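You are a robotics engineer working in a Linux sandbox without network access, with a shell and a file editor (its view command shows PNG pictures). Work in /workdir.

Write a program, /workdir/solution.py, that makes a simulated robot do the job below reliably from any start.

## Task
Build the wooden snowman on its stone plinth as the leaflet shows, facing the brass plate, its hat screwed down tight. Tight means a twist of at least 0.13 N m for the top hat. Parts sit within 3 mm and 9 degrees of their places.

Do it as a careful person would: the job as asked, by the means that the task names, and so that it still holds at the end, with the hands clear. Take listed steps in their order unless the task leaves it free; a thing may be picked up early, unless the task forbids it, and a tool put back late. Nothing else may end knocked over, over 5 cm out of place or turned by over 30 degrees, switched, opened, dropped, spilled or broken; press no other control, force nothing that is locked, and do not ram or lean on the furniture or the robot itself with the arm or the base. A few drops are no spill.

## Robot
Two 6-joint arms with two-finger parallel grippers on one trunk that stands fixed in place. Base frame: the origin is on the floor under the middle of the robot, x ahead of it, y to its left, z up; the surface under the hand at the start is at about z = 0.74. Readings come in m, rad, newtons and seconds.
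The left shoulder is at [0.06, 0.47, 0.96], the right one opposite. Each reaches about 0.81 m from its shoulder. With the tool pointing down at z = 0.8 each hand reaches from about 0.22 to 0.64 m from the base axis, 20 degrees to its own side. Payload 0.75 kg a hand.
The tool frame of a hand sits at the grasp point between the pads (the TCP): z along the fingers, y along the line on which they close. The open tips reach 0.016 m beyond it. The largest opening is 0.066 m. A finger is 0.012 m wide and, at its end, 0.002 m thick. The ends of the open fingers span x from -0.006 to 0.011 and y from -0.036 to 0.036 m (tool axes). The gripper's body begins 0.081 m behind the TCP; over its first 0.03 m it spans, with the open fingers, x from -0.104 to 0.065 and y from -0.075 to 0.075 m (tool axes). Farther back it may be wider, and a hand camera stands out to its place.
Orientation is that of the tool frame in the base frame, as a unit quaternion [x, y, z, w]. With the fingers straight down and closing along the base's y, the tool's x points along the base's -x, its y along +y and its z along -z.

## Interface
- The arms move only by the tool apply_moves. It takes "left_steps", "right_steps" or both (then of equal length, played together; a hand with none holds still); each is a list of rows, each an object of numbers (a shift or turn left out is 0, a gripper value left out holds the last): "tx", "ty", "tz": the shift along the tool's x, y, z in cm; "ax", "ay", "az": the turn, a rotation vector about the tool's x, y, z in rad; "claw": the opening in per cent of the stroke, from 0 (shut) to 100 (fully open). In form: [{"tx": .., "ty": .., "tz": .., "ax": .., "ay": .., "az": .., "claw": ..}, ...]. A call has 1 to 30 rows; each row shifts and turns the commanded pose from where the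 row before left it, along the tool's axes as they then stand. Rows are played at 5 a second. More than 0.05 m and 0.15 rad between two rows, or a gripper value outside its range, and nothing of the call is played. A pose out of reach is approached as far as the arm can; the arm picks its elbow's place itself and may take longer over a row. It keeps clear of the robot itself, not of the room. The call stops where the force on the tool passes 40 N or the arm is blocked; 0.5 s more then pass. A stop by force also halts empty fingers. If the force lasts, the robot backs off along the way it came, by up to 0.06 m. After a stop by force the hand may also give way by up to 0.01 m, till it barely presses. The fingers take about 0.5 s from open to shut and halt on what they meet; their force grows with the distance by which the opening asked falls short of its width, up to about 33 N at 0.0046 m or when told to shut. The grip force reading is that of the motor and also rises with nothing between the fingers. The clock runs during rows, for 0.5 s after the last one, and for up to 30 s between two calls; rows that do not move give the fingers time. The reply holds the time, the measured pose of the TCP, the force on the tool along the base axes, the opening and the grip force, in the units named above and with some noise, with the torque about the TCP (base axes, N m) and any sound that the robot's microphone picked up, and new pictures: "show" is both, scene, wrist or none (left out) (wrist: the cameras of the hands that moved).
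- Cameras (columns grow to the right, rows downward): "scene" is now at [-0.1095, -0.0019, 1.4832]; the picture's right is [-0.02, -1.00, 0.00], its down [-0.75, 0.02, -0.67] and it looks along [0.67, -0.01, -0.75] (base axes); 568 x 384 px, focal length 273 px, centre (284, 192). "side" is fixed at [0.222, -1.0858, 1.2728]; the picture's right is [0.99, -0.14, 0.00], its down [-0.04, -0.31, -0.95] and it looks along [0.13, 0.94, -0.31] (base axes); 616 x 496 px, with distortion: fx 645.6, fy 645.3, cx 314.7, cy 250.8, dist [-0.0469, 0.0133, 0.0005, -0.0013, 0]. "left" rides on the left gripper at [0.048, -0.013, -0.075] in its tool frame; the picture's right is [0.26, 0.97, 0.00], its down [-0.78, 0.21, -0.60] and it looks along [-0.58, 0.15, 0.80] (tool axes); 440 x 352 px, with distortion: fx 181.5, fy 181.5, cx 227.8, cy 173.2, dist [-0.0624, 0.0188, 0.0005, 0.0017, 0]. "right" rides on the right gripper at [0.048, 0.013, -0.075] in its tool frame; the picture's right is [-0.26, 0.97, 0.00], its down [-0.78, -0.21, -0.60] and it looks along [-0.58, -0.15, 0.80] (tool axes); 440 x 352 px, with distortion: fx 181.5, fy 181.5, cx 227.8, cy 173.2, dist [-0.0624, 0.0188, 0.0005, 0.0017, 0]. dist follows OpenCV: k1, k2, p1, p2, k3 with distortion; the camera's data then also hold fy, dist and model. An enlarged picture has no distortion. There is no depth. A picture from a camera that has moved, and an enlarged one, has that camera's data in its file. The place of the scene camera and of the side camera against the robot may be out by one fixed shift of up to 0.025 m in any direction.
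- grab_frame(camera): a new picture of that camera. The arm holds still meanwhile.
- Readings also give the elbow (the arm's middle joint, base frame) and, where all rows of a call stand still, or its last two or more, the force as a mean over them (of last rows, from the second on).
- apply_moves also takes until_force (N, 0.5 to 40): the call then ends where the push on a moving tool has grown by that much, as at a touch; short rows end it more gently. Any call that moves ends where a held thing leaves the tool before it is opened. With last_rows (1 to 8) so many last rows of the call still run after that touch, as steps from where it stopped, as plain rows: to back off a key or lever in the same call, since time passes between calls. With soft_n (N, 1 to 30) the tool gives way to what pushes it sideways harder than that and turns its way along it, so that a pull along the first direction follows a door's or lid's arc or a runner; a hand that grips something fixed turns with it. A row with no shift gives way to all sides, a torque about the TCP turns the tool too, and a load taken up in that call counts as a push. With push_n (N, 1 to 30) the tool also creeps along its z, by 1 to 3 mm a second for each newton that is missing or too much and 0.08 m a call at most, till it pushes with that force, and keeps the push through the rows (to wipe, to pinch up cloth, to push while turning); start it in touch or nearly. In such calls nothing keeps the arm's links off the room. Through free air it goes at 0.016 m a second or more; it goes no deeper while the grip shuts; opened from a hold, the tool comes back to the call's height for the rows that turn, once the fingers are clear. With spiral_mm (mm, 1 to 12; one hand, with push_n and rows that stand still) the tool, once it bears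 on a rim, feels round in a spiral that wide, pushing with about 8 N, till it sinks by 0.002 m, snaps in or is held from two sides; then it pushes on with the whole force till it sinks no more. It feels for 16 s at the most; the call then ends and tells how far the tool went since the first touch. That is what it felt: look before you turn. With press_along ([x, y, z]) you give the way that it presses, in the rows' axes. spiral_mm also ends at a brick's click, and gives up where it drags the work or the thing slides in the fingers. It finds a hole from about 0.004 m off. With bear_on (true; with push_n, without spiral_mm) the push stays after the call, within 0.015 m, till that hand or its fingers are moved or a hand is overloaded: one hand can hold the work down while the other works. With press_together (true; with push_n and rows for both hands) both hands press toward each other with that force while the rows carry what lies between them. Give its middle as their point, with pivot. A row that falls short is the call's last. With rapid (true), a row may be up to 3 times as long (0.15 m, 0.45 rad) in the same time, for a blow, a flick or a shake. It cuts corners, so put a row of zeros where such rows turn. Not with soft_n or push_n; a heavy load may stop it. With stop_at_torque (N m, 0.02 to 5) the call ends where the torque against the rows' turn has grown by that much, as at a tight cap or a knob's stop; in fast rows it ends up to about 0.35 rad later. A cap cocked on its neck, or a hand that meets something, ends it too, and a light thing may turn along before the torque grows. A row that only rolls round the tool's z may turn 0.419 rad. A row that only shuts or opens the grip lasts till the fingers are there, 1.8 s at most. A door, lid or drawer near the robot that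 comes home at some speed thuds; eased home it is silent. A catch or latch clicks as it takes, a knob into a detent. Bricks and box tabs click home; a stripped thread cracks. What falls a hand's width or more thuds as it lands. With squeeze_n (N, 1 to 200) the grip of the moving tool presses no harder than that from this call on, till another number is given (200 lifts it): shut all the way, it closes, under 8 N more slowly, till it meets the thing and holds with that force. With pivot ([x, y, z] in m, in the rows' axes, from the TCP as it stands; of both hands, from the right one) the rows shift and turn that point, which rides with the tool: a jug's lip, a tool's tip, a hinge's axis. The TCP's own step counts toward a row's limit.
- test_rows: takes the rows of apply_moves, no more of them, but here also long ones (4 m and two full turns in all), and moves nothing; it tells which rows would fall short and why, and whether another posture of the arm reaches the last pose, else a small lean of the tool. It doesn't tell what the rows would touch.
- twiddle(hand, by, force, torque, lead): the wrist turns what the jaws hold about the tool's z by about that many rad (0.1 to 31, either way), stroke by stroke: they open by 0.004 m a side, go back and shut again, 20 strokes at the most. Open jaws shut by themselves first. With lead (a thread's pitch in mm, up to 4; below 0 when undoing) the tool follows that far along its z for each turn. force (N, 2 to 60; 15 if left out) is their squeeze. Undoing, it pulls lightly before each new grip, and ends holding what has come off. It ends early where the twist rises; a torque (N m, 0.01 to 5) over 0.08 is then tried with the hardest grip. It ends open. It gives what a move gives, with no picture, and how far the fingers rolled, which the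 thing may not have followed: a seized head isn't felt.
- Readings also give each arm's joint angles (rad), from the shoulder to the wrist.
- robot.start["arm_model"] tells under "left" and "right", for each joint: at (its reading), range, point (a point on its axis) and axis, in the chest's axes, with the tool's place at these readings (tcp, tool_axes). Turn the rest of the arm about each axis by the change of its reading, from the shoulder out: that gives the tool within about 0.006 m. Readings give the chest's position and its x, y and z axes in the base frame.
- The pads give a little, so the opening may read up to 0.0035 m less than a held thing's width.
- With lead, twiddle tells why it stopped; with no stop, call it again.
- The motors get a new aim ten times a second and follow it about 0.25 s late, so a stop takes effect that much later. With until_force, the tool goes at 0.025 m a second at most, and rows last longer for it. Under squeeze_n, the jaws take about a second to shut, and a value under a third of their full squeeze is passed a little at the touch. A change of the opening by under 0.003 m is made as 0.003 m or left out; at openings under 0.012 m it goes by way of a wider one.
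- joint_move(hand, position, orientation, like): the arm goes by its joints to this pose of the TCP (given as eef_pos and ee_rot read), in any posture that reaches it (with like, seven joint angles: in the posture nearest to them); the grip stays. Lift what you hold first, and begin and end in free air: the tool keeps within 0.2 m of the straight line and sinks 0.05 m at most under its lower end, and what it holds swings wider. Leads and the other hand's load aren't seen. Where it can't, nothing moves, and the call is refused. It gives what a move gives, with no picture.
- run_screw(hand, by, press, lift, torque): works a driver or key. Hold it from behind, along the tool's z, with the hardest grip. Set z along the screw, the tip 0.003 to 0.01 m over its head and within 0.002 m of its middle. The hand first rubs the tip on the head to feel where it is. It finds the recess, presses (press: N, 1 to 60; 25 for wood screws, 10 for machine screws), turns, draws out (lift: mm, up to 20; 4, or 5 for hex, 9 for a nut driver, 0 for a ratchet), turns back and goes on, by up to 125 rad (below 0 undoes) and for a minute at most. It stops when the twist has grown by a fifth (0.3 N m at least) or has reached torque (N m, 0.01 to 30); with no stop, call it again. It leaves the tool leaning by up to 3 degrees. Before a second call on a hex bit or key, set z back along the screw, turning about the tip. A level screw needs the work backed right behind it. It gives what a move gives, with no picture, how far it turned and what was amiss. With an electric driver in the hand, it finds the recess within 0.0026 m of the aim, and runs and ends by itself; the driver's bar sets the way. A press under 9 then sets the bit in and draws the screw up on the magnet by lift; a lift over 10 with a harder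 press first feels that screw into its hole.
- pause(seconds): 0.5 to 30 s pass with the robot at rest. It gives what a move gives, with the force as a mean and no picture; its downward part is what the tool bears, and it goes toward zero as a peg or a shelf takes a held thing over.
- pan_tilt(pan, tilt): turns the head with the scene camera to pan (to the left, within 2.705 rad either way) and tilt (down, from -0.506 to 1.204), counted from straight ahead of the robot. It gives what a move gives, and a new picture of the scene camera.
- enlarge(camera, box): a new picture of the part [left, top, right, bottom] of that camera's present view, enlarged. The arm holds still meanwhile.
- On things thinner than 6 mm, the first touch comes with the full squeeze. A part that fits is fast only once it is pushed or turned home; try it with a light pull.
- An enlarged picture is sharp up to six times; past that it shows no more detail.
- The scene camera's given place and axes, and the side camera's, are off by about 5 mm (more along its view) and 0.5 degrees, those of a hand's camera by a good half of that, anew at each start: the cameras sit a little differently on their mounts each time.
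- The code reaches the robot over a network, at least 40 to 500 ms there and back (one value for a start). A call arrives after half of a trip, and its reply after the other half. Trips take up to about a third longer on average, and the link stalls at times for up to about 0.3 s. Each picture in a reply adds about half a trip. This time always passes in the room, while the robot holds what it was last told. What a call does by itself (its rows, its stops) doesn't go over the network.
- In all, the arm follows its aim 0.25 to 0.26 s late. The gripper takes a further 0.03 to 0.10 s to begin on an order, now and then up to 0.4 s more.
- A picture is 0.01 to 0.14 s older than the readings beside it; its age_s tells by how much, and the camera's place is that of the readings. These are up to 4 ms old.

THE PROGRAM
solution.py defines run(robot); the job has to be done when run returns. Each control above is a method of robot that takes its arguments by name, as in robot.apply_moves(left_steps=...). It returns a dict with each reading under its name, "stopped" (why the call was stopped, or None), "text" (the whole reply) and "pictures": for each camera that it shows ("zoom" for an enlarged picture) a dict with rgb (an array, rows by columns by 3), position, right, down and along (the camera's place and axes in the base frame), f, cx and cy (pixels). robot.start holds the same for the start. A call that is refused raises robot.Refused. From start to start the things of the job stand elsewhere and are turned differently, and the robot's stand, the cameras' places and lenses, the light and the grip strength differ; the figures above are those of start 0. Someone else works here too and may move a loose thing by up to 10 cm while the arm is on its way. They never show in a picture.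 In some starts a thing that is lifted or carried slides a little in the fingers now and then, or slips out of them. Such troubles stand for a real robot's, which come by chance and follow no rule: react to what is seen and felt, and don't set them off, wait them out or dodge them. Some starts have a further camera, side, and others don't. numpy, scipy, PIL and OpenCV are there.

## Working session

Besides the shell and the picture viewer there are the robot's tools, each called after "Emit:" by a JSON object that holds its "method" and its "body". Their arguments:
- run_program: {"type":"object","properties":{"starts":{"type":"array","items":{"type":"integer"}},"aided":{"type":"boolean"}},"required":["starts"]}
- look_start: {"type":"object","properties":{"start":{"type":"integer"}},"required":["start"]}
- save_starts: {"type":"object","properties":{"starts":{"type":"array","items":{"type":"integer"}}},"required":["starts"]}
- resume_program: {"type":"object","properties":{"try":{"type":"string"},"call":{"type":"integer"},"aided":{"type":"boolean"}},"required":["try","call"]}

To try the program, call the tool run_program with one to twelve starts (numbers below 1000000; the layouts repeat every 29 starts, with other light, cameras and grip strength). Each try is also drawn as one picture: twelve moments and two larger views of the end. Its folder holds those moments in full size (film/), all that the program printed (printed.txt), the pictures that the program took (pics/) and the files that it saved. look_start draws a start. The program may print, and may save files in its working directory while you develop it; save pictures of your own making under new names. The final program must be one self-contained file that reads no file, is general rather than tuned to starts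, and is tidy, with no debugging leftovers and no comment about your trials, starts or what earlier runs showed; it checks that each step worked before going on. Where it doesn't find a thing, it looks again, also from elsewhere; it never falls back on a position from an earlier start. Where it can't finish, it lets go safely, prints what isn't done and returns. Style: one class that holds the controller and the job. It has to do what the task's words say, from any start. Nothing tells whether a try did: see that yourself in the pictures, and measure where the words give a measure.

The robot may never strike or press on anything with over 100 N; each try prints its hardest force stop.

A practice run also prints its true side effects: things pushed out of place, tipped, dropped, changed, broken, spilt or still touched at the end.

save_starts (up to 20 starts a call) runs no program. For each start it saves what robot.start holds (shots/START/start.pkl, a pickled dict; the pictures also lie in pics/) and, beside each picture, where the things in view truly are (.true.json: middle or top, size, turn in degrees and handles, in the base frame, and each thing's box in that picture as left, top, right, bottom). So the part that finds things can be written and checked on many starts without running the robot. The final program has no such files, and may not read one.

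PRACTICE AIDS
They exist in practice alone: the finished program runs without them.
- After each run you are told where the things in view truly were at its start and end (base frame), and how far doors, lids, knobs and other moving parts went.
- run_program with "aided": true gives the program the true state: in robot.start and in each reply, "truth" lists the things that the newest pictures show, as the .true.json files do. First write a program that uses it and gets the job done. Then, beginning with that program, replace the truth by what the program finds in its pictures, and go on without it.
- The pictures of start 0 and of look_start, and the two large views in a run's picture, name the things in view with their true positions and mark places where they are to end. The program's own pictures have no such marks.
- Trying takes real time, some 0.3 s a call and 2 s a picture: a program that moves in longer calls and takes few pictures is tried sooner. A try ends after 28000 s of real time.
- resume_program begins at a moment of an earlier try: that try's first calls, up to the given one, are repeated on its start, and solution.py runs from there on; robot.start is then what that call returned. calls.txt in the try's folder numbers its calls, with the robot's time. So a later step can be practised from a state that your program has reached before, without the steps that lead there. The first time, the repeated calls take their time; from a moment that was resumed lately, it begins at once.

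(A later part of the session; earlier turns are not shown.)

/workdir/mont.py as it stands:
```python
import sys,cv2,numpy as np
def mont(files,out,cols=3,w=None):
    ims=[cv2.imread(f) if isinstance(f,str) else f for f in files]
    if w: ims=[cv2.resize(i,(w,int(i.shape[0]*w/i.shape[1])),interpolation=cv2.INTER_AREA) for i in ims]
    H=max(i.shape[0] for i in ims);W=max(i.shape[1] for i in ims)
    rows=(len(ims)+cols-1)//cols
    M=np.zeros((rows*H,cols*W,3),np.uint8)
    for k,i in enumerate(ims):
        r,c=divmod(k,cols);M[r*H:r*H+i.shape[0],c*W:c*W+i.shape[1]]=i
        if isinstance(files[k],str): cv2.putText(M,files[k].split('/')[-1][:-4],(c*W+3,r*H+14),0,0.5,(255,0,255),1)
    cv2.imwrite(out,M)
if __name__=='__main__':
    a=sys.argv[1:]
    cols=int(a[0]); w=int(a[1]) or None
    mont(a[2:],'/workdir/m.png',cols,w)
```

```bash
cd /workdir && grep -n "def \|^class " solution.py | sed -n 1,260p | awk '{printf "%s | ", $0} END{print ""}' | cut -c1-12000
```

```text
21:def rot(vector): | 25:def rotvec(matrix): | 29:def pose(turn=np.eye(3), place=(0, 0, 0)): | 37:def shift(vector): | 41:def inverse(frame): | 45:def carry(frame, points): | 49:def unit(vectors): | 54:def twist(start, end): | 60:def moved(frame, step): | 64:def swing(start, end): | 80:def edge_samples(points, first, second, kind, tint): | 87:def solid(corners, tint=None): | 94:def between(start, end, spacing): | 99:def polyhedron(corners, tint=None, creases=None, spacing=1.0): | 112:def arch(outer, inner, half, tint): | 124:def cuboid(xs, ys, zs): | 128:def spokes(count, phase=0.0): | 133:def turned(profile, tint=None, spacing=1.0, sectors=96): | 138:    def spin(pairs, phase=0.0, count=sectors): | 149:def ball(radius, half_height): | 155:def oval(radius, half_length, tint): | 160:def spot(middle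, normal, radius, tint): | 166:def ribbon(radius, low, high, tint): | 173:def bead(middle, radius, height): | 180:def patch(corners, normal, tint, spacing=.7): | 190:def bore(height, tint='dark', half=5.27): | 196:def bearing(azimuth, elevation): | 201:def at(place, turn=(0, 0, 0)): | 206:def solids_at(piece, frame): | 212:def placed(piece, frame): | 219:def skin(piece, spacing): | 230:def gaps(points, solids, limit=.05): | 241:def shape(*pieces): | 256:def mirrored(corners): | 314:def grips(height, width, leans, depth=8, best=15, cost=0.0, spins=range(ROUND), aside=0): | 323:def staggered(holds): | 329:def part(kind, holds, seat, entry, turns=1, home=None, peg=0, host='plinth', drops=(0,)): | 336:def hole(mouth, depth, host='block'): | 340:def arm_part(side): | 377:def standing(kind, x, y, turn=0.0): | 382:def lying(thing, tilt, roll): | 395:def finger_corners(levels): | 399:def both_fingers(piece, width): | 416:def lens_picture(rgb, focal, centre, told): | 424:def picture(raw): | 429:def shrunk(pic, factor): | 434:def blanked(pic, camera, solids): | 444:def pixels(pic, points): | 449:def doubt(turn=0.0, slide=0.0): | 454:def loosen(item, spread): | 462:def about(frame, spread): | 469:def body(frame, spread=doubt(), parent=None, margin=.4 * MM, **more): | 474:def world(item): | 478:def lineage(item): | 482:def crossed(points, rays, lengths, solids, margin): | 498:def hidden(points, eye, solids, margin): | 503:def outline(sight, spacing=4): | 531:def agreement(pic, line, places): | 543:def nearest_edges(pic, line, reach): | 560:def blur(sight, line): | 566:def pixel_rates(sight, line, bodies): | 581:def nudge(bodies, amounts): | 588:def guesses(sights, bodies, trials, count=1): | 615:def search(sights, bodies, trials=6000): | 620:def refine(sights, bodies, reaches=(6, 4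, 2, 2)): | 652:def merit(sight): | 661:def refind(sight, sights, fingers): | 680:def fittest(sight, frames, bonus=0.0): | 687:def slid(sight, frame, reach): | 691:def turn_to_fit(sight, period, trust=0.0): | 700:def overhang(pic, frame): | 716:def scan(pic, camera, item, rests, spots, count): | 751:def shoulder(side): | 755:def within(joints, margin=0.0): | 759:def chain(side, joints): | 770:def tool_at(side, joints): | 774:def joint_rates(side, joints, frame): | 780:def joints_for(side, tools): | 798:def sticking(side, joints): | 807:def read_joints(reply, name): | 821:def wrist_span(side, tools): | 825:def readings_for(arm, tools): | 830:def strain(arm, tools): | 839:def forearm_gap(frames, solids): | 844:def crowding(arm, tools, width, solids): | 859:def cone(direction): | 865:def opening(width): | 869:def grip_costs(arm, holds, frame, run, solids, drops=(0,)): | 891:def turnings(costs): | 910:class Trouble(Exception): | 914:class Builder: | 915:    def __init__(self, robot): | 925:    def new_arm(self, name, side): | 938:    def note(self, reply): | 948:    def true_tool(self, arm, joints): | 951:    def solve(self, arm, tools): | 957:    def play(self, arm, path): | 987:    def follow(self, arm, path): | 994:    def line(self, arm, tool, pace=12 * MM): | 1002:    def glide(self, arm, tool, pace=12 * MM): | 1005:    def back_off(self, arm): | 1010:    def known(self): | 1013:    def solids(self, but=None): | 1016:    def other(self, arm): | 1019:    def partner(self, arm): | 1028:    def obstacles(self, arm): | 1031:    def room(self, arm, joints, solids): | 1041:    def roomy(self, arm, tool, need): | 1045:    def spaced(self, arm, corners): | 1055:    def way(self, arm, goal, tries=150): | 1060:        def clear(joints): | 1065:        def raised(joints, height):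 | 1083:    def travel(self, arm, goal, path=None): | 1093:    def park(self, arm): | 1103:    def claw(self, arm, width, squeeze=FIRM): | 1109:    def snap(self, arm, focus=None): | 1120:    def sights(self, pic, camera, things, screens): | 1124:    def calibrate_camera(self, arm): | 1133:    def match(self, pic, camera, mover, things, fingers=(), subject=None): | 1161:    def look(self, arm, *needed, focus=None): | 1184:    def find_tip(self, arm): | 1198:    def cross_view(self, arm): | 1227:    def vantage(self, point, rays, distance, arms=None): | 1248:    def inspect(self, thing): | 1266:    def watch(self, arm, place, guided): | 1283:    def panorama(self): | 1302:    def seek(self, pic, camera, thing, middle, reach): | 1322:    def identify(self, pic, camera, thing, rests, spots, taken): | 1351:    def bare_table(self, pic): | 1363:    def survey(self): | 1381:    def seek_by_hand(self, thing): | 1395:    def add(self, name): | 1406:    def attach(self, thing, parent, sway, bed=0.0): | 1412:    def lose(self, thing): | 1419:    def hold(self, arm, thing): | 1426:    def lodge(self, thing, place, free): | 1432:    def settle(self, thing, place, tilt): | 1442:    def seat(self, place, height=0.0): | 1445:    def goal(self, thing): | 1452:    def misfit(self, thing): | 1460:    def entered(self, thing): | 1465:    def cheapest(self, costs): | 1470:    def stopovers(self, thing): | 1481:    def open_table(self, thing): | 1486:    def free_spots(self, thing): | 1492:    def leave_costs(self, arm, holds, place, solids): | 1496:    def take_costs(self, thing, solids, frame=None): | 1501:    def later_cost(self, thing, moves): | 1511:    def routes(self, thing, detours): | 1518:        def remaining(): | 1531:    def way_costs(self, thing): | 1539:    def choose_mover(self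, thing): | 1551:    def choose_grip(self, thing): | 1564:    def direct_cost(self, thing): | 1568:    def choose_place(self, arm): | 1584:    def choose_stroke(self, hat): | 1604:    def approach(self, arm, thing, grip): | 1619:    def shut_on(self, arm, thing, grip, squeeze): | 1635:    def grasp(self, arm, thing, grip): | 1645:    def lift(self, arm): | 1670:    def steer(self, arm, place, height, aside=np.zeros(3), guided=False): | 1680:    def line_up(self, arm, place, height, aside, tolerance, tries): | 1688:    def poke(self, arm, place, aside): | 1709:    def hover(self, arm, place): | 1715:    def enter(self, arm, place): | 1744:    def push_home(self, arm, place): | 1759:    def centre(self, arm, place): | 1773:    def release(self, arm, place): | 1786:    def set_down(self, arm): | 1811:    def adjust(self, thing): | 1827:    def turn_hat(self, arm, hat, start, first, last): | 1834:    def screw(self, hat): | 1870:    def use(self, arm): | 1874:    def prepare(self): | 1899:    def seated(self, thing): | 1907:    def free(self, arm): | 1925:    def recover(self): | 1940:    def slipped(self, arm): | 1943:    def advance(self, thing): | 1975:    def persist(self, step, *arguments): | 1993:    def make_way(self, thing): | 2000:    def mount(self, name): | 2003:    def confirm(self, limit): | 2016:    def build(self): | 2031:    def withdraw(self): | 2041:    def work(self): | 2055:def run(robot): | 
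```

```bash
cd /workdir && P=runs/055_start149/pics; python3 mont.py 5 320 $P/122_zoom.png $P/123_zoom.png $P/127_zoom.png $P/130_scene.png $P/139_zoom.png $P/140_zoom.png $P/144_zoom.png $P/146_zoom.png $P/148_zoom.png $P/150_zoom.png $P/154_zoom.png $P/157_zoom.png $P/159_zoom.png $P/162_zoom.png $P/165_zoom.png $P/168_scene.png
```

```text
(no output)
```

View /workdir/m.png

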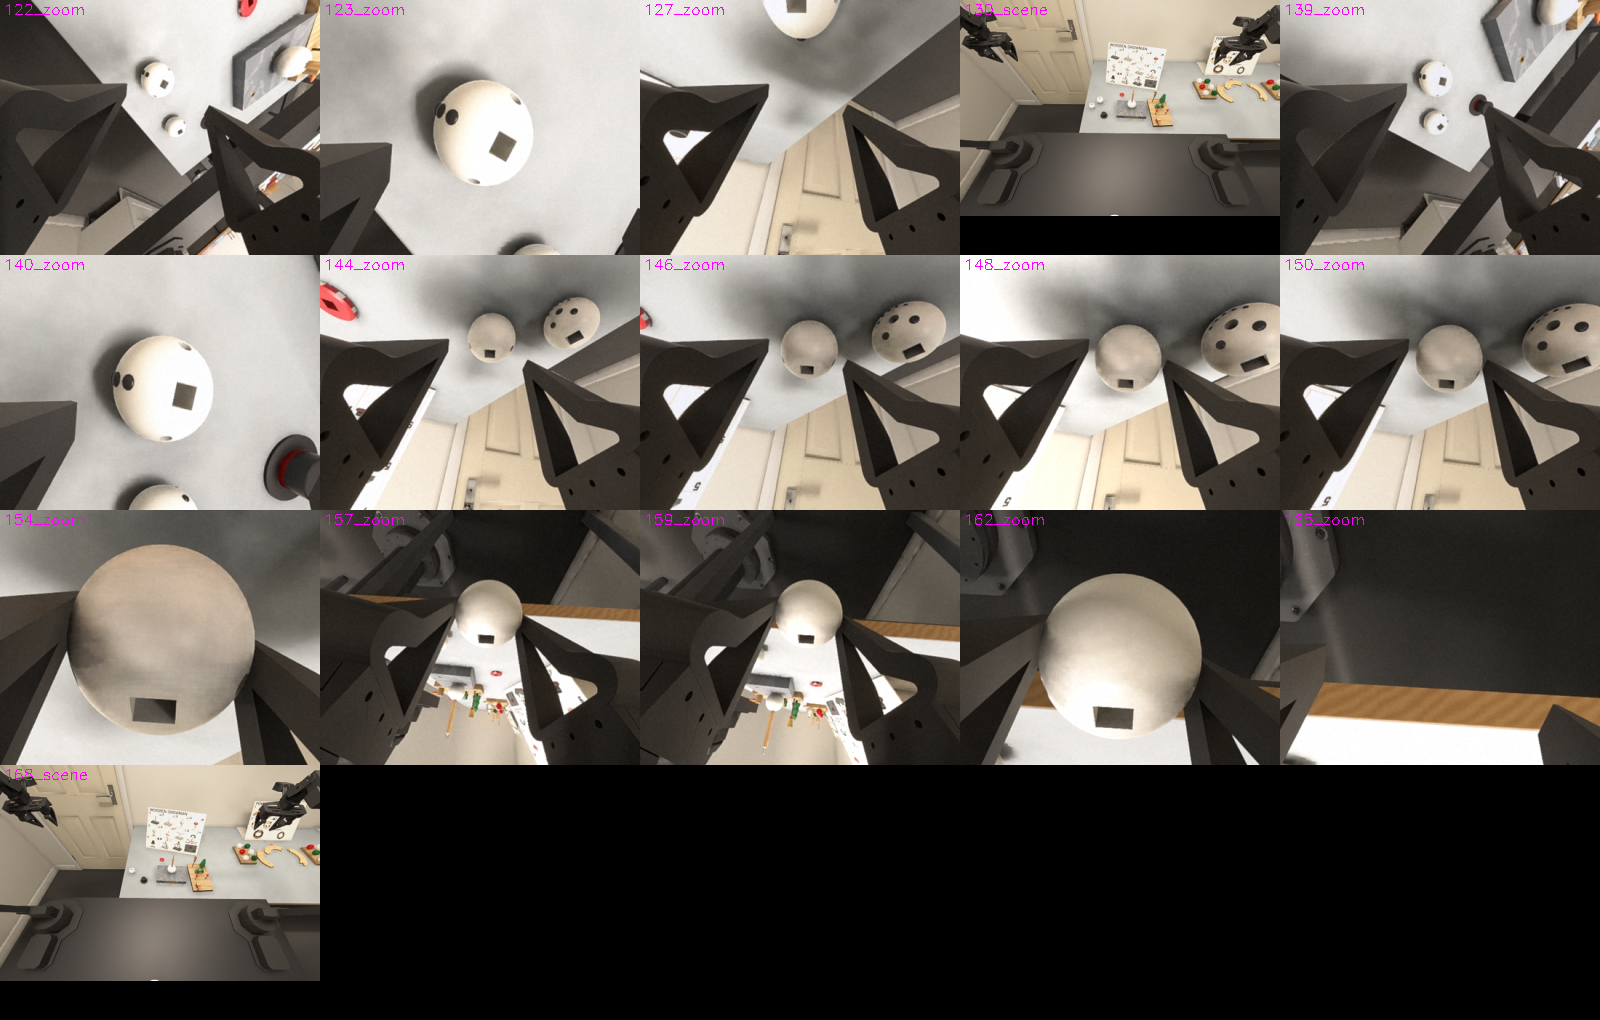

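```bash
cd /workdir && sed -n 1590,2056p solution.py
```

```text
            costs += [crowding(arm, [tool, tool @ shift(-Z * STANDOFF)], opening(hold.width), solids) if cost < np.inf else 0
                      for tool, cost in zip(tools, costs)]
            for first, count in itertools.product(range(ROUND), range(3, 22)):
                spins = first - np.arange(count + 1)
                if np.abs(np.diff(joints[spins], axis=0)).max() < .6:
                    cost = costs[spins].max() + 4 * hold.costs[0] + 12 / count
                    options.append((cost, arm, Record(tool=hold.tools[first], width=hold.width), count * 2 * np.pi / ROUND))
        cost, *stroke = min(options, key=lambda option: option[0], default=[np.inf])
        if cost == np.inf:
            raise Trouble('no hand can turn the hat')
        return stroke

    # ------------------------------------------------------------ taking and fitting parts

    def approach(self, arm, thing, grip):
        """Brings the open fingers before a part, and then nearly around it."""
        self.use(arm)
        self.claw(arm, opening(grip.width))
        self.travel(arm, self.solve(arm, world(thing) @ grip.tool @ shift(-Z * STANDOFF)))
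        self.look(arm, thing)
        off = twist(arm.hand.frame, world(thing) @ grip.tool @ shift(-Z * STANDOFF))
        if np.linalg.norm(off[:3]) > 20 * DEG or np.linalg.norm(off[3:]) > 20 * MM:
            raise Trouble(f'the {thing.name} lies otherwise than it did')
        for _ in range(3):
            self.glide(arm, world(thing) @ grip.tool @ shift(-Z * 20 * MM))
            self.look(arm, thing)
            if abs(twist(world(thing) @ grip.tool, arm.hand.frame)[4]) < 1.5 * MM:
                break

    def shut_on(self, arm, thing, grip, squeeze):
        """Steers the open fingers to their place on a part and shuts them."""
        for _ in range(4):
            off = twist(arm.hand.frame, world(thing) @ grip.tool)
            if np.abs(off[3:]).max() < 1 * MM and np.abs(off[:3]).max() < 1.5 * DEG:
                break
            reachable = within(readings_for(arm, world(thing) @ grip.tool))
            self.glide(arm, moved(arm.hand.frame, off * np.repeat([reachable, 1], 3)))
            self.look(arm, thing)
        off = twist(arm.hand.frame, world(thing) @ grip.tool)
        if np.abs(off[3:]).max() > 4 * MM:
            raise Trouble(f'the fingers do not get around the {thing.name}')
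        self.claw(arm, 0, squeeze)
        if abs(arm.width - grip.width + 1 * MM) > 4 * MM:
            raise Trouble(f'the {thing.name} is not in the fingers')

    def grasp(self, arm, thing, grip):
        """Takes hold of a part where it is. One that sits in another is held lightly."""
        self.approach(arm, thing, grip)
        self.shut_on(arm, thing, grip, LIGHT if thing.bed else FIRM)
        arm.place = Record(base=thing.parent, seat=thing.frame, entry=thing.bed)
        thing.girth = arm.width
        self.hold(arm, thing)
        if not arm.place.entry:
            thing.anchor = shift(-Y * carry(thing.frame, grip.tool[:3, 3])[1]) @ thing.frame

    def lift(self, arm):
        """Lifts the held part, or draws it out of its hole in short steps and sees that the holder stays behind."""
        thing, source = arm.held, arm.place
        first = self.seat(source)
        if source.entry:
            pinched = carry(inverse(thing.frame), PINCH)
            height, stride, lag = twist(first, world(thing))[5], (4 if source.entry < .04 else 30) * MM, 0.0
            for _ in range(12):
                if height > source.entry - 5 * MM:
                    break
                aim = min(height + stride, source.entry - 3 * MM) + lag
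                crept = (carry(inverse(thing.frame), PINCH) - pinched) * (.7, .7, 0)
                self.play(arm, self.line(arm, first @ shift(Z * aim - crept) @ inverse(thing.frame), 4 * MM))
                source.base.spread = source.base.spread + source.base.sway / 16
                off = self.watch(arm, source, twist(first, world(thing))[5] < source.entry - 1.5 * MM)
                height, lag = off[5], np.clip((aim - off[5]) * .7, 0, 4 * MM)
            else:
                raise Trouble(f'the {thing.name} sticks in the {source.base.name}')
            self.claw(arm, 0)
            self.glide(arm, first @ shift(Z * (source.entry + 2 * HOVER)) @ inverse(thing.frame), 6 * MM)
        else:
            self.glide(arm, shift(Z * 2 * HOVER) @ arm.hand.frame, 6 * MM)
        self.look(arm, thing, focus=carry(world(thing), thing.skin))
        arm.place = None

    def steer(self, arm, place, height, aside=np.zeros(3), guided=False):
        """Moves the held part to a height over its seat, and gives how far from there it is then seen."""
        base, free = place.base, height > place.entry
        tool = self.seat(place, height) @ shift(aside) @ inverse(arm.held.frame)
        (self.follow if free else self.play)(arm, self.line(arm, tool, (12 if free else 5) * MM))
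        if not free and base and base.name in PARTS:
            base.spread = base.spread + doubt(1.5 * Z, .1)
        off = self.watch(arm, place, guided) - np.r_[0, 0, 0, aside]
        return off

    def line_up(self, arm, place, height, aside, tolerance, tries):
        """Brings the held part nearer and nearer to a point just over a height, till it is within the tolerance."""
        for count, hover in enumerate((4, 3, 2.5, 2, 2, 2)):
            off = self.steer(arm, place, height + hover * MM, aside)
            if count + 1 >= tries and np.hypot(*off[3:5]) < tolerance and np.abs(off[:3]).max() < 2 * DEG:
                break
        return off

    def poke(self, arm, place, aside):
        """Lines the held part up just over its hole or post and pushes gently. Tells whether it went in."""
        snug = PARTS[arm.held.name].snug
        mouth = place.entry - STUD * (place.final and not snug)
        if mouth < place.entry:
            self.line_up(arm, place, place.entry, aside, 1.3 * MM, 1)
        off = self.line_up(arm, place, mouth, aside, (.6 if snug else 1) * MM, 1 + snug)
        lead = 2.8 * MM
        for _ in range(7):
            before, off = off, self.steer(arm, place, off[5] - lead, aside)
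            astray = np.hypot(*off[3:5])
            if astray > 4 * MM:
                break
            if astray < 3 * MM and off[5] < max(mouth - 4.3 * MM, 4.5 * MM if place.final else 2.5 * MM):
                return True
            if off[5] > before[5] - 1 * MM:
                if off[5] > mouth - 1.2 * MM or lead > 6 * MM:
                    break
                lead += 2.5 * MM
        return False

    def hover(self, arm, place):
        """Looks at the held part from well over its hole or post. Tells whether it has moved in the fingers."""
        self.watch(arm, place, False)
        slipped = arm.held.kind in ('broom', 'arm') and self.find_tip(arm)
        return PARTS[arm.held.name].peg > 0 and self.cross_view(arm) or slipped

    def enter(self, arm, place):
        """Brings the held part to its hole or post and pokes, a little elsewhere each time, till it goes in.
        A peg that is stopped stands on the rim, which tells its tip's distance from the camera."""
        thing, item, mends = arm.held, PARTS[arm.held.name], []
        for height in (place.entry + STANDOFF, place.entry + 12 * MM):
            tool = self.seat(place, height) @ inverse(thing.frame)
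            if height < place.entry + STANDOFF or self.roomy(arm, tool, 15 * MM):
                self.travel(arm, self.solve(arm, tool))
                self.look(arm, thing)
        arm.place = place
        if not place.entry:
            return
        if item.peg:
            self.hover(arm, place)
        for poke in POKES[:12 if item.peg else 6 if item.snug else 3]:
            ray = unit(carry(inverse(self.seat(place, place.entry)), world(arm.camera)[:3, 3]))
            mend = np.clip(np.median(mends or [0]), *np.multiply((-2.5, 2.5), (len(mends) if thing.kind == 'broom' else 1) * MM))
            if self.poke(arm, place, np.dot(poke - (mend, 0), [unit(ray * (1, 1, 0)), unit(np.cross(Z, ray))])):
                return
            stopped = inverse(self.seat(place)) @ arm.hand.frame
            rise = place.entry + 12 * MM - (stopped @ thing.frame)[2, 3]
            self.play(arm, self.line(arm, self.seat(place, rise) @ stopped))
            if self.hover(arm, place):
                mends = []
            elif item.peg and ray[2] > .4:
                mends.append((place.entry - .4 * MM - (stopped @ thing.frame)[2, 3]) * np.hypot(*ray[:2]) / ray[2])
        thing.askew = thing.kind in STANDS
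        raise Trouble(f'the {thing.name} does not go in')

    def push_home(self, arm, place):
        """Pushes the held part down to its seat, harder while it doesn't move."""
        thing, snug = arm.held, PARTS[arm.held.name].snug
        if snug and place.entry:
            self.claw(arm, 0, LIGHT)
        height, push = twist(self.seat(place), world(thing))[5], 1 * MM
        for _ in range(12):
            aim = max(height - (6 if snug else 40) * MM, place.drop)
            before, height = height, self.steer(arm, place, aim - push, guided=place.entry > 0)[5]
            if height < place.drop + .5 * MM + push / 2 or push > 6 * MM:
                break
            push += 2 * MM * (height > (before + aim) / 2 or aim == place.drop)
        if place.base and place.base.name in PARTS:
            self.centre(arm, place)

    def centre(self, arm, place):
        """Brings a held peg to its true place, which turns its ball toward the middle of its play on the post.
        A mitten would roll across its loose hole, so it is left against one side, and rolled a little toward it.
        Under the tight hat the ball can't turn, and the mitten is tried in the middle and at each side in turn."""
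        ball, middle, mitten = place.base, shift(Z * place.entry / 2), arm.held.kind == 'arm'
        off, up = twist(PARTS[ball.name].seat, ball.frame)[2], unit(place.seat[2, :3] * (1, 1, 0))
        off, side = (0, (0, 1, 0, -1)[self.rounds % 4]) if self.tight else (off, np.sign(off))
        bias = mitten * (side * (ROLL * Z - PLAY * up) + PLAY * np.cross(up, Z))
        for share in (.5, 1) if mitten or abs(off) > 1.5 * DEG else ():
            seat = ball.frame @ pose(-Z * off * share) @ place.seat @ middle @ pose(bias * share) @ inverse(middle)
            self.steer(arm, Record(base=ball.parent, seat=seat, entry=place.entry), 0)
        turn = off if mitten else off - np.clip(off, -PLAY, PLAY)
        ball.frame, ball.spread = ball.frame @ pose(-Z * turn), ball.spread + doubt(Z)

    def release(self, arm, place):
        """Lets the held part go at a place, backs off and looks how it sits there."""
        thing = arm.held
        self.claw(arm, opening(arm.width))
        arm.held = arm.place = None
        tilt = twist(self.seat(place), world(thing))[:3]
        self.lodge(thing, place, (0, 0, 1, 0, 0, PARTS[thing.name].snug))
        if PARTS[thing.name].peg:
            self.settle(thing, place, tilt)
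        self.back_off(arm)
        self.look(arm, thing, focus=np.vstack([carry(world(thing), thing.skin), self.seat(place)[:3, 3] + .03 * spokes(4)]))
        thing.sway = SEATED if place.entry else ON_TABLE

    def set_down(self, arm):
        """Puts the held part on a free spot of the table, upright if it can stand, where it is then sought anew."""
        thing, finger = arm.held, FINGER_SKIN + Y * arm.width / 2
        tools = (SPINS[:, None] @ [pose(Y * tilt * DEG) for tilt in range(100, 261, 5)]).reshape(-1, 4, 4)
        lowest = [(tools[:, 2, :3] @ points.T).min(1) - clearance * MM
                  for points, clearance in ((carry(thing.frame, thing.skin), 1), (finger, 3), (PALM_SKIN, 22))]
        tools[:, 2, 3] = TABLE - np.min(lowest, axis=0)
        slant = np.abs(np.arcsin((tools @ thing.frame)[:, 2, 2]) - np.pi / 2 * (thing.kind in STANDS))
        costs = slant / (3 * DEG) + (lowest[0] + tools[:, 2, 3] - TABLE) / MM
        spots, room = self.open_table(thing)
        tools = np.array([shift(spot * (1, 1, 0)) for spot in spots]).reshape(-1, 1, 4, 4) @ tools[costs < costs.min() + 4]
        costs = strain(arm, tools) + costs[costs < costs.min() + 4] - room[:, None] / (20 * MM)
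        for tool in tools.reshape(-1, 4, 4)[np.argsort(costs, axis=None)[:900:3]]:
            above, back = shift(Z * 25 * MM) @ tool, tool @ shift(-Z * STANDOFF)
            way = np.array([tool, above, back])
            if strain(arm, way).max() < np.inf and crowding(arm, way, opening(arm.width), self.solids(but=thing)) < 1:
                self.use(arm)
                self.travel(arm, self.solve(arm, above))
                self.look(arm)
                self.play(arm, self.line(arm, tool, 6 * MM))
                self.claw(arm, opening(arm.width))
                self.lose(thing)
                return self.glide(arm, back)
        raise Trouble(f'no room to put the {thing.name} down')

    def adjust(self, thing):
        """Grips a part that has entered its place, and turns and pushes it home."""
        holds, solids, goal = PARTS[thing.name].grips, self.solids(but=thing), self.goal(thing)
        place = Record(base=goal.base, seat=goal.seat @ SPINS[self.misfit(thing)[1]], entry=goal.entry, drop=0.0)
        costs = [grip_costs(arm, holds, world(thing), Z * 0, solids)[0] + [hold.costs for hold in holds]
                 + grip_costs(arm, holds, self.seat(place), Z * 0, solids)[0] for arm in self.arms]
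        if np.min(costs) == np.inf:
            raise Trouble(f'no grip to set the {thing.name} right')
        which, row, spin = self.cheapest(costs)
        arm = self.arms[which]
        self.grasp(arm, thing, Record(tool=holds[row].tools[spin], width=holds[row].width))
        self.push_home(arm, place)
        self.release(arm, place)

    # ------------------------------------------------------------ screwing the hat down

    def turn_hat(self, arm, hat, start, first, last):
        """Turns the hand along the hat's thread between two clockwise angles from a pose. Gives the twist that it then feels."""
        angles, hold = np.linspace(first, last, 2 + int(abs(last - first) / .125))[1:], inverse(world(hat)) @ start
        turns = np.array([pose(-Z * angle, -Z * PITCH * angle / (2 * np.pi)) for angle in angles])
        self.play(arm, self.solve(arm, world(hat) @ turns @ hold))
        return -arm.torque

    def screw(self, hat):
        """Turns the hat down stroke by stroke with a grip that slips at the end of the thread, and then
        a little further with the hardest grip. It is tight when the twist has risen enough over the idle one."""
        arm, grip, sweep = self.choose_stroke(hat)
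        marks = np.linspace(0, sweep - HEAVE, 1 + int(np.ceil((sweep - HEAVE) / 1.1)))
        hat.sway, twists = ON_THREAD, [.04]
        self.approach(arm, hat, grip)
        while self.screwed < 2 * THREAD:
            self.shut_on(arm, hat, grip, CLUTCH)
            start, tight = arm.hand.frame, False
            for first, last in zip(marks, marks[1:]):
                twists.append(self.turn_hat(arm, hat, start, first, last))
                self.screwed += last - first
                idle = np.clip(np.median(twists), 0, .08)
                overdue = self.screwed > 1.2 * THREAD and last == marks[-1]
                if overdue or self.screwed > .7 * THREAD and twists[-1] > idle + .09:
                    self.claw(arm, 0)
                    rise = max(twists[-1], self.turn_hat(arm, hat, start, last, last + HEAVE)) - idle
                    last, tight = last + HEAVE, rise > TIGHT + SPARE / (3 if self.screwed > 1.7 * THREAD else 1)
                    break
            self.claw(arm, opening(grip.width))
            height = 0 if tight else max(self.misfit(hat)[0][5] - PITCH * last / (2 * np.pi), 0)
            hat.frame = hat.frame @ shift(Z * (height - self.misfit(hat)[0][5]))
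            if tight:
                self.tight = True
                self.back_off(arm)
            else:
                self.turn_hat(arm, hat, start, last, 0)
            hat.spread, hat.parent.spread = hat.spread + ON_THREAD / 4, hat.parent.spread + ON_TABLE / 16
            self.look(arm, hat)
            if tight:
                return
        raise Trouble('the hat does not come tight')

    # ------------------------------------------------------------ the job

    def use(self, arm):
        if not self.partner(arm):
            self.park(self.other(arm))

    def prepare(self):
        """Finds the things, and how far each arm's readings are off."""
        if self.head is None:
            self.survey()
            for arm in self.arms:
                self.calibrate_camera(arm)
        for name in ('plinth', 'block'):
            if self.things[name].lost:
                self.seek_by_hand(self.things[name])
        middle = (world(self.things['plinth'])[:3, 3] + world(self.things['block'])[:3, 3]) / 2
        for arm in self.arms:
            toward = unit((shoulder(arm.side) - middle) * (1, 1, 0))
            for aside, turn in ((.05, 0), (.1, -50)):
                rays = cone(unit(Z + .45 * rot(Z * turn * arm.side * DEG) @ toward))
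                if self.vantage(middle + Y * arm.side * aside, rays, .36, [arm]):
                    self.look(arm)
        offset = np.mean([arm.error[6:] for arm in self.arms], axis=0) * (1, 1, 0)
        for item in [self.head] + [thing for thing in self.known() if thing.parent is None]:
            item.frame = shift(-offset) @ item.frame
        self.bare -= offset
        for arm in self.arms:
            arm.error[6:] -= offset
            arm.hand.frame = self.true_tool(arm, arm.joints)
        return True

    def seated(self, thing):
        """Whether a part is at its place; the hat may still be up on its thread."""
        off = self.misfit(thing)[0]
        if thing.kind == 'hat' and not self.tight:
            off[5] = max(off[5] - PARTS['hat'].drops[0], 0)
        turn = (5 if thing.kind == 'arm' else 7) * DEG
        return np.linalg.norm(off[:2]) < 7 * DEG and abs(off[2]) < turn and np.linalg.norm(off[3:]) < 2.2 * MM

    def free(self, arm):
        """Takes a hand back from where its work has failed; with its part, unless that has slipped home or out."""
        thing, place = arm.held, arm.place
        gone = thing and arm.width < 1.5 * MM
        if gone and place and place.entry:
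            thing.frame = inverse(arm.hand.frame) @ self.seat(place)
            self.release(arm, place)
        elif thing and place and twist(self.seat(place), world(thing))[5] < place.entry - 6 * MM and self.slipped(arm):
            self.release(arm, place)
        elif gone:
            self.lose(thing)
        elif thing and place:
            arm.place = None
            self.play(arm, self.line(arm, self.seat(place, place.entry + 2 * HOVER) @ inverse(thing.frame), 4 * MM))
        if not arm.held and self.room(arm, arm.joints, self.solids()) < 15 * MM:
            self.claw(arm, opening(arm.width))
            self.back_off(arm)

    def recover(self):
        """Frees the hands after a step has failed, and sees anew where everything is.
        A part that was missed again and again is given up for lost."""
        for arm in self.arms:
            if self.partner(arm):
                self.park(arm)
        for arm in self.arms:
            self.free(arm)
            if arm.held and (arm.held.askew or arm.held.misses > 3):
                self.set_down(arm)
        for thing in self.known():
            if thing.misses > 3:
                self.lose(thing)
        self.survey()

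    def slipped(self, arm):
        return arm.width < max(arm.held.girth - 4 * MM, 1.5 * MM)

    def advance(self, thing):
        """Takes the next step toward having a part at its place. Tells whether it is there."""
        holder = next((arm for arm in self.arms if arm.held is thing), None)
        lost = [other for other in self.things.values() if other.lost and other.kind != 'leaflet']
        if any(other.amiss for other in self.known() if other.parent is None):
            self.survey()
        elif thing.amiss and not holder:
            self.inspect(thing)
        elif lost:
            self.seek_by_hand(lost[0])
        elif holder:
            place = self.choose_place(holder)
            self.enter(holder, place)
            self.push_home(holder, place)
            thing.sake = None
            self.release(holder, place)
        elif thing.stirred:
            self.make_way(thing)
        elif not self.entered(thing):
            self.inspect(thing)
            if not thing.lost:
                arm, grip = self.choose_grip(thing)
                self.grasp(arm, thing, grip)
                self.lift(arm)
        elif not self.seated(thing):
            self.adjust(thing)
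        elif thing.kind == 'hat' and not self.tight:
            self.screw(thing)
        else:
            return True
        return False

    def persist(self, step, *arguments):
        """Repeats a step till it tells that its work is done, and starts afresh when it fails."""
        failures = []
        for _ in range(50):
            self.failures = len(failures)
            try:
                if self.shaken:
                    self.recover()
                self.shaken = False
                if step(*arguments):
                    return
            except (Trouble, ValueError, self.robot.Refused) as trouble:
                print(f'Starting afresh: {trouble}.')
                self.shaken, failures = True, failures + [trouble]
                if len(failures) > 11:
                    break
        raise Trouble(failures[-1] if failures else 'the work does not get on')

    def make_way(self, thing):
        """Moves what would keep a loose part from being taken in its turn."""
        thing.stirred = False
        mover = thing.name in PARTS and thing.parent is None and not thing.sake and self.choose_mover(thing)
        if mover:
            self.persist(lambda: not mover.sake or self.advance(mover))

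    def mount(self, name):
        self.persist(self.advance, self.things[name])

    def confirm(self, limit):
        """Looks whether the mittens have rolled in their loose holes, and sets them right.
        Tells whether both were, or the limit of such rounds is reached."""
        self.rounds += 1
        mittens = [self.things[name] for name in ('left arm', 'right arm')]
        for thing in mittens:
            thing.spread = thing.spread + doubt(8 * Z)
            self.inspect(thing)
        rolled = [thing for thing in mittens if not self.seated(thing)]
        for thing in rolled:
            self.mount(thing.name)
        return not rolled or self.rounds >= limit

    def build(self):
        self.persist(self.prepare)
        *snowman, tree, broom = PARTS
        for name in snowman:
            for thing in self.known():
                self.make_way(thing)
            self.mount(name)
            if name == 'right arm':
                self.persist(self.confirm, 3)
        for name in sorted((tree, broom), key=lambda name: -self.direct_cost(self.things[name])):
            self.mount(name)
        self.persist(self.confirm, 16)
        for name in PARTS:
            self.mount(name)

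    def withdraw(self):
        """Lays down whatever the hands still hold, and parks them. Tells that this is done."""
        for arm in self.arms:
            self.free(arm)
            if arm.held:
                self.set_down(arm)
        for arm in self.arms:
            self.park(arm)
        return True

    def work(self):
        """Does the job as far as it can, takes the hands clear, and says what is left."""
        for stage in (self.build, lambda: self.persist(self.withdraw)):
            try:
                self.shaken = False
                stage()
            except Trouble as trouble:
                print(f'Giving up: {trouble}.')
        known = [thing.name for thing in self.known()]
        left = [f'{name} not in place' for name in PARTS if name not in known or not self.seated(self.things[name])]
        left += [] if self.tight else ['hat not screwed tight']
        print('Not done: ' + '; '.join(left) + '.' if left else 'The snowman is built and its hat is tight.')


def run(robot):
    Builder(robot).work()
```

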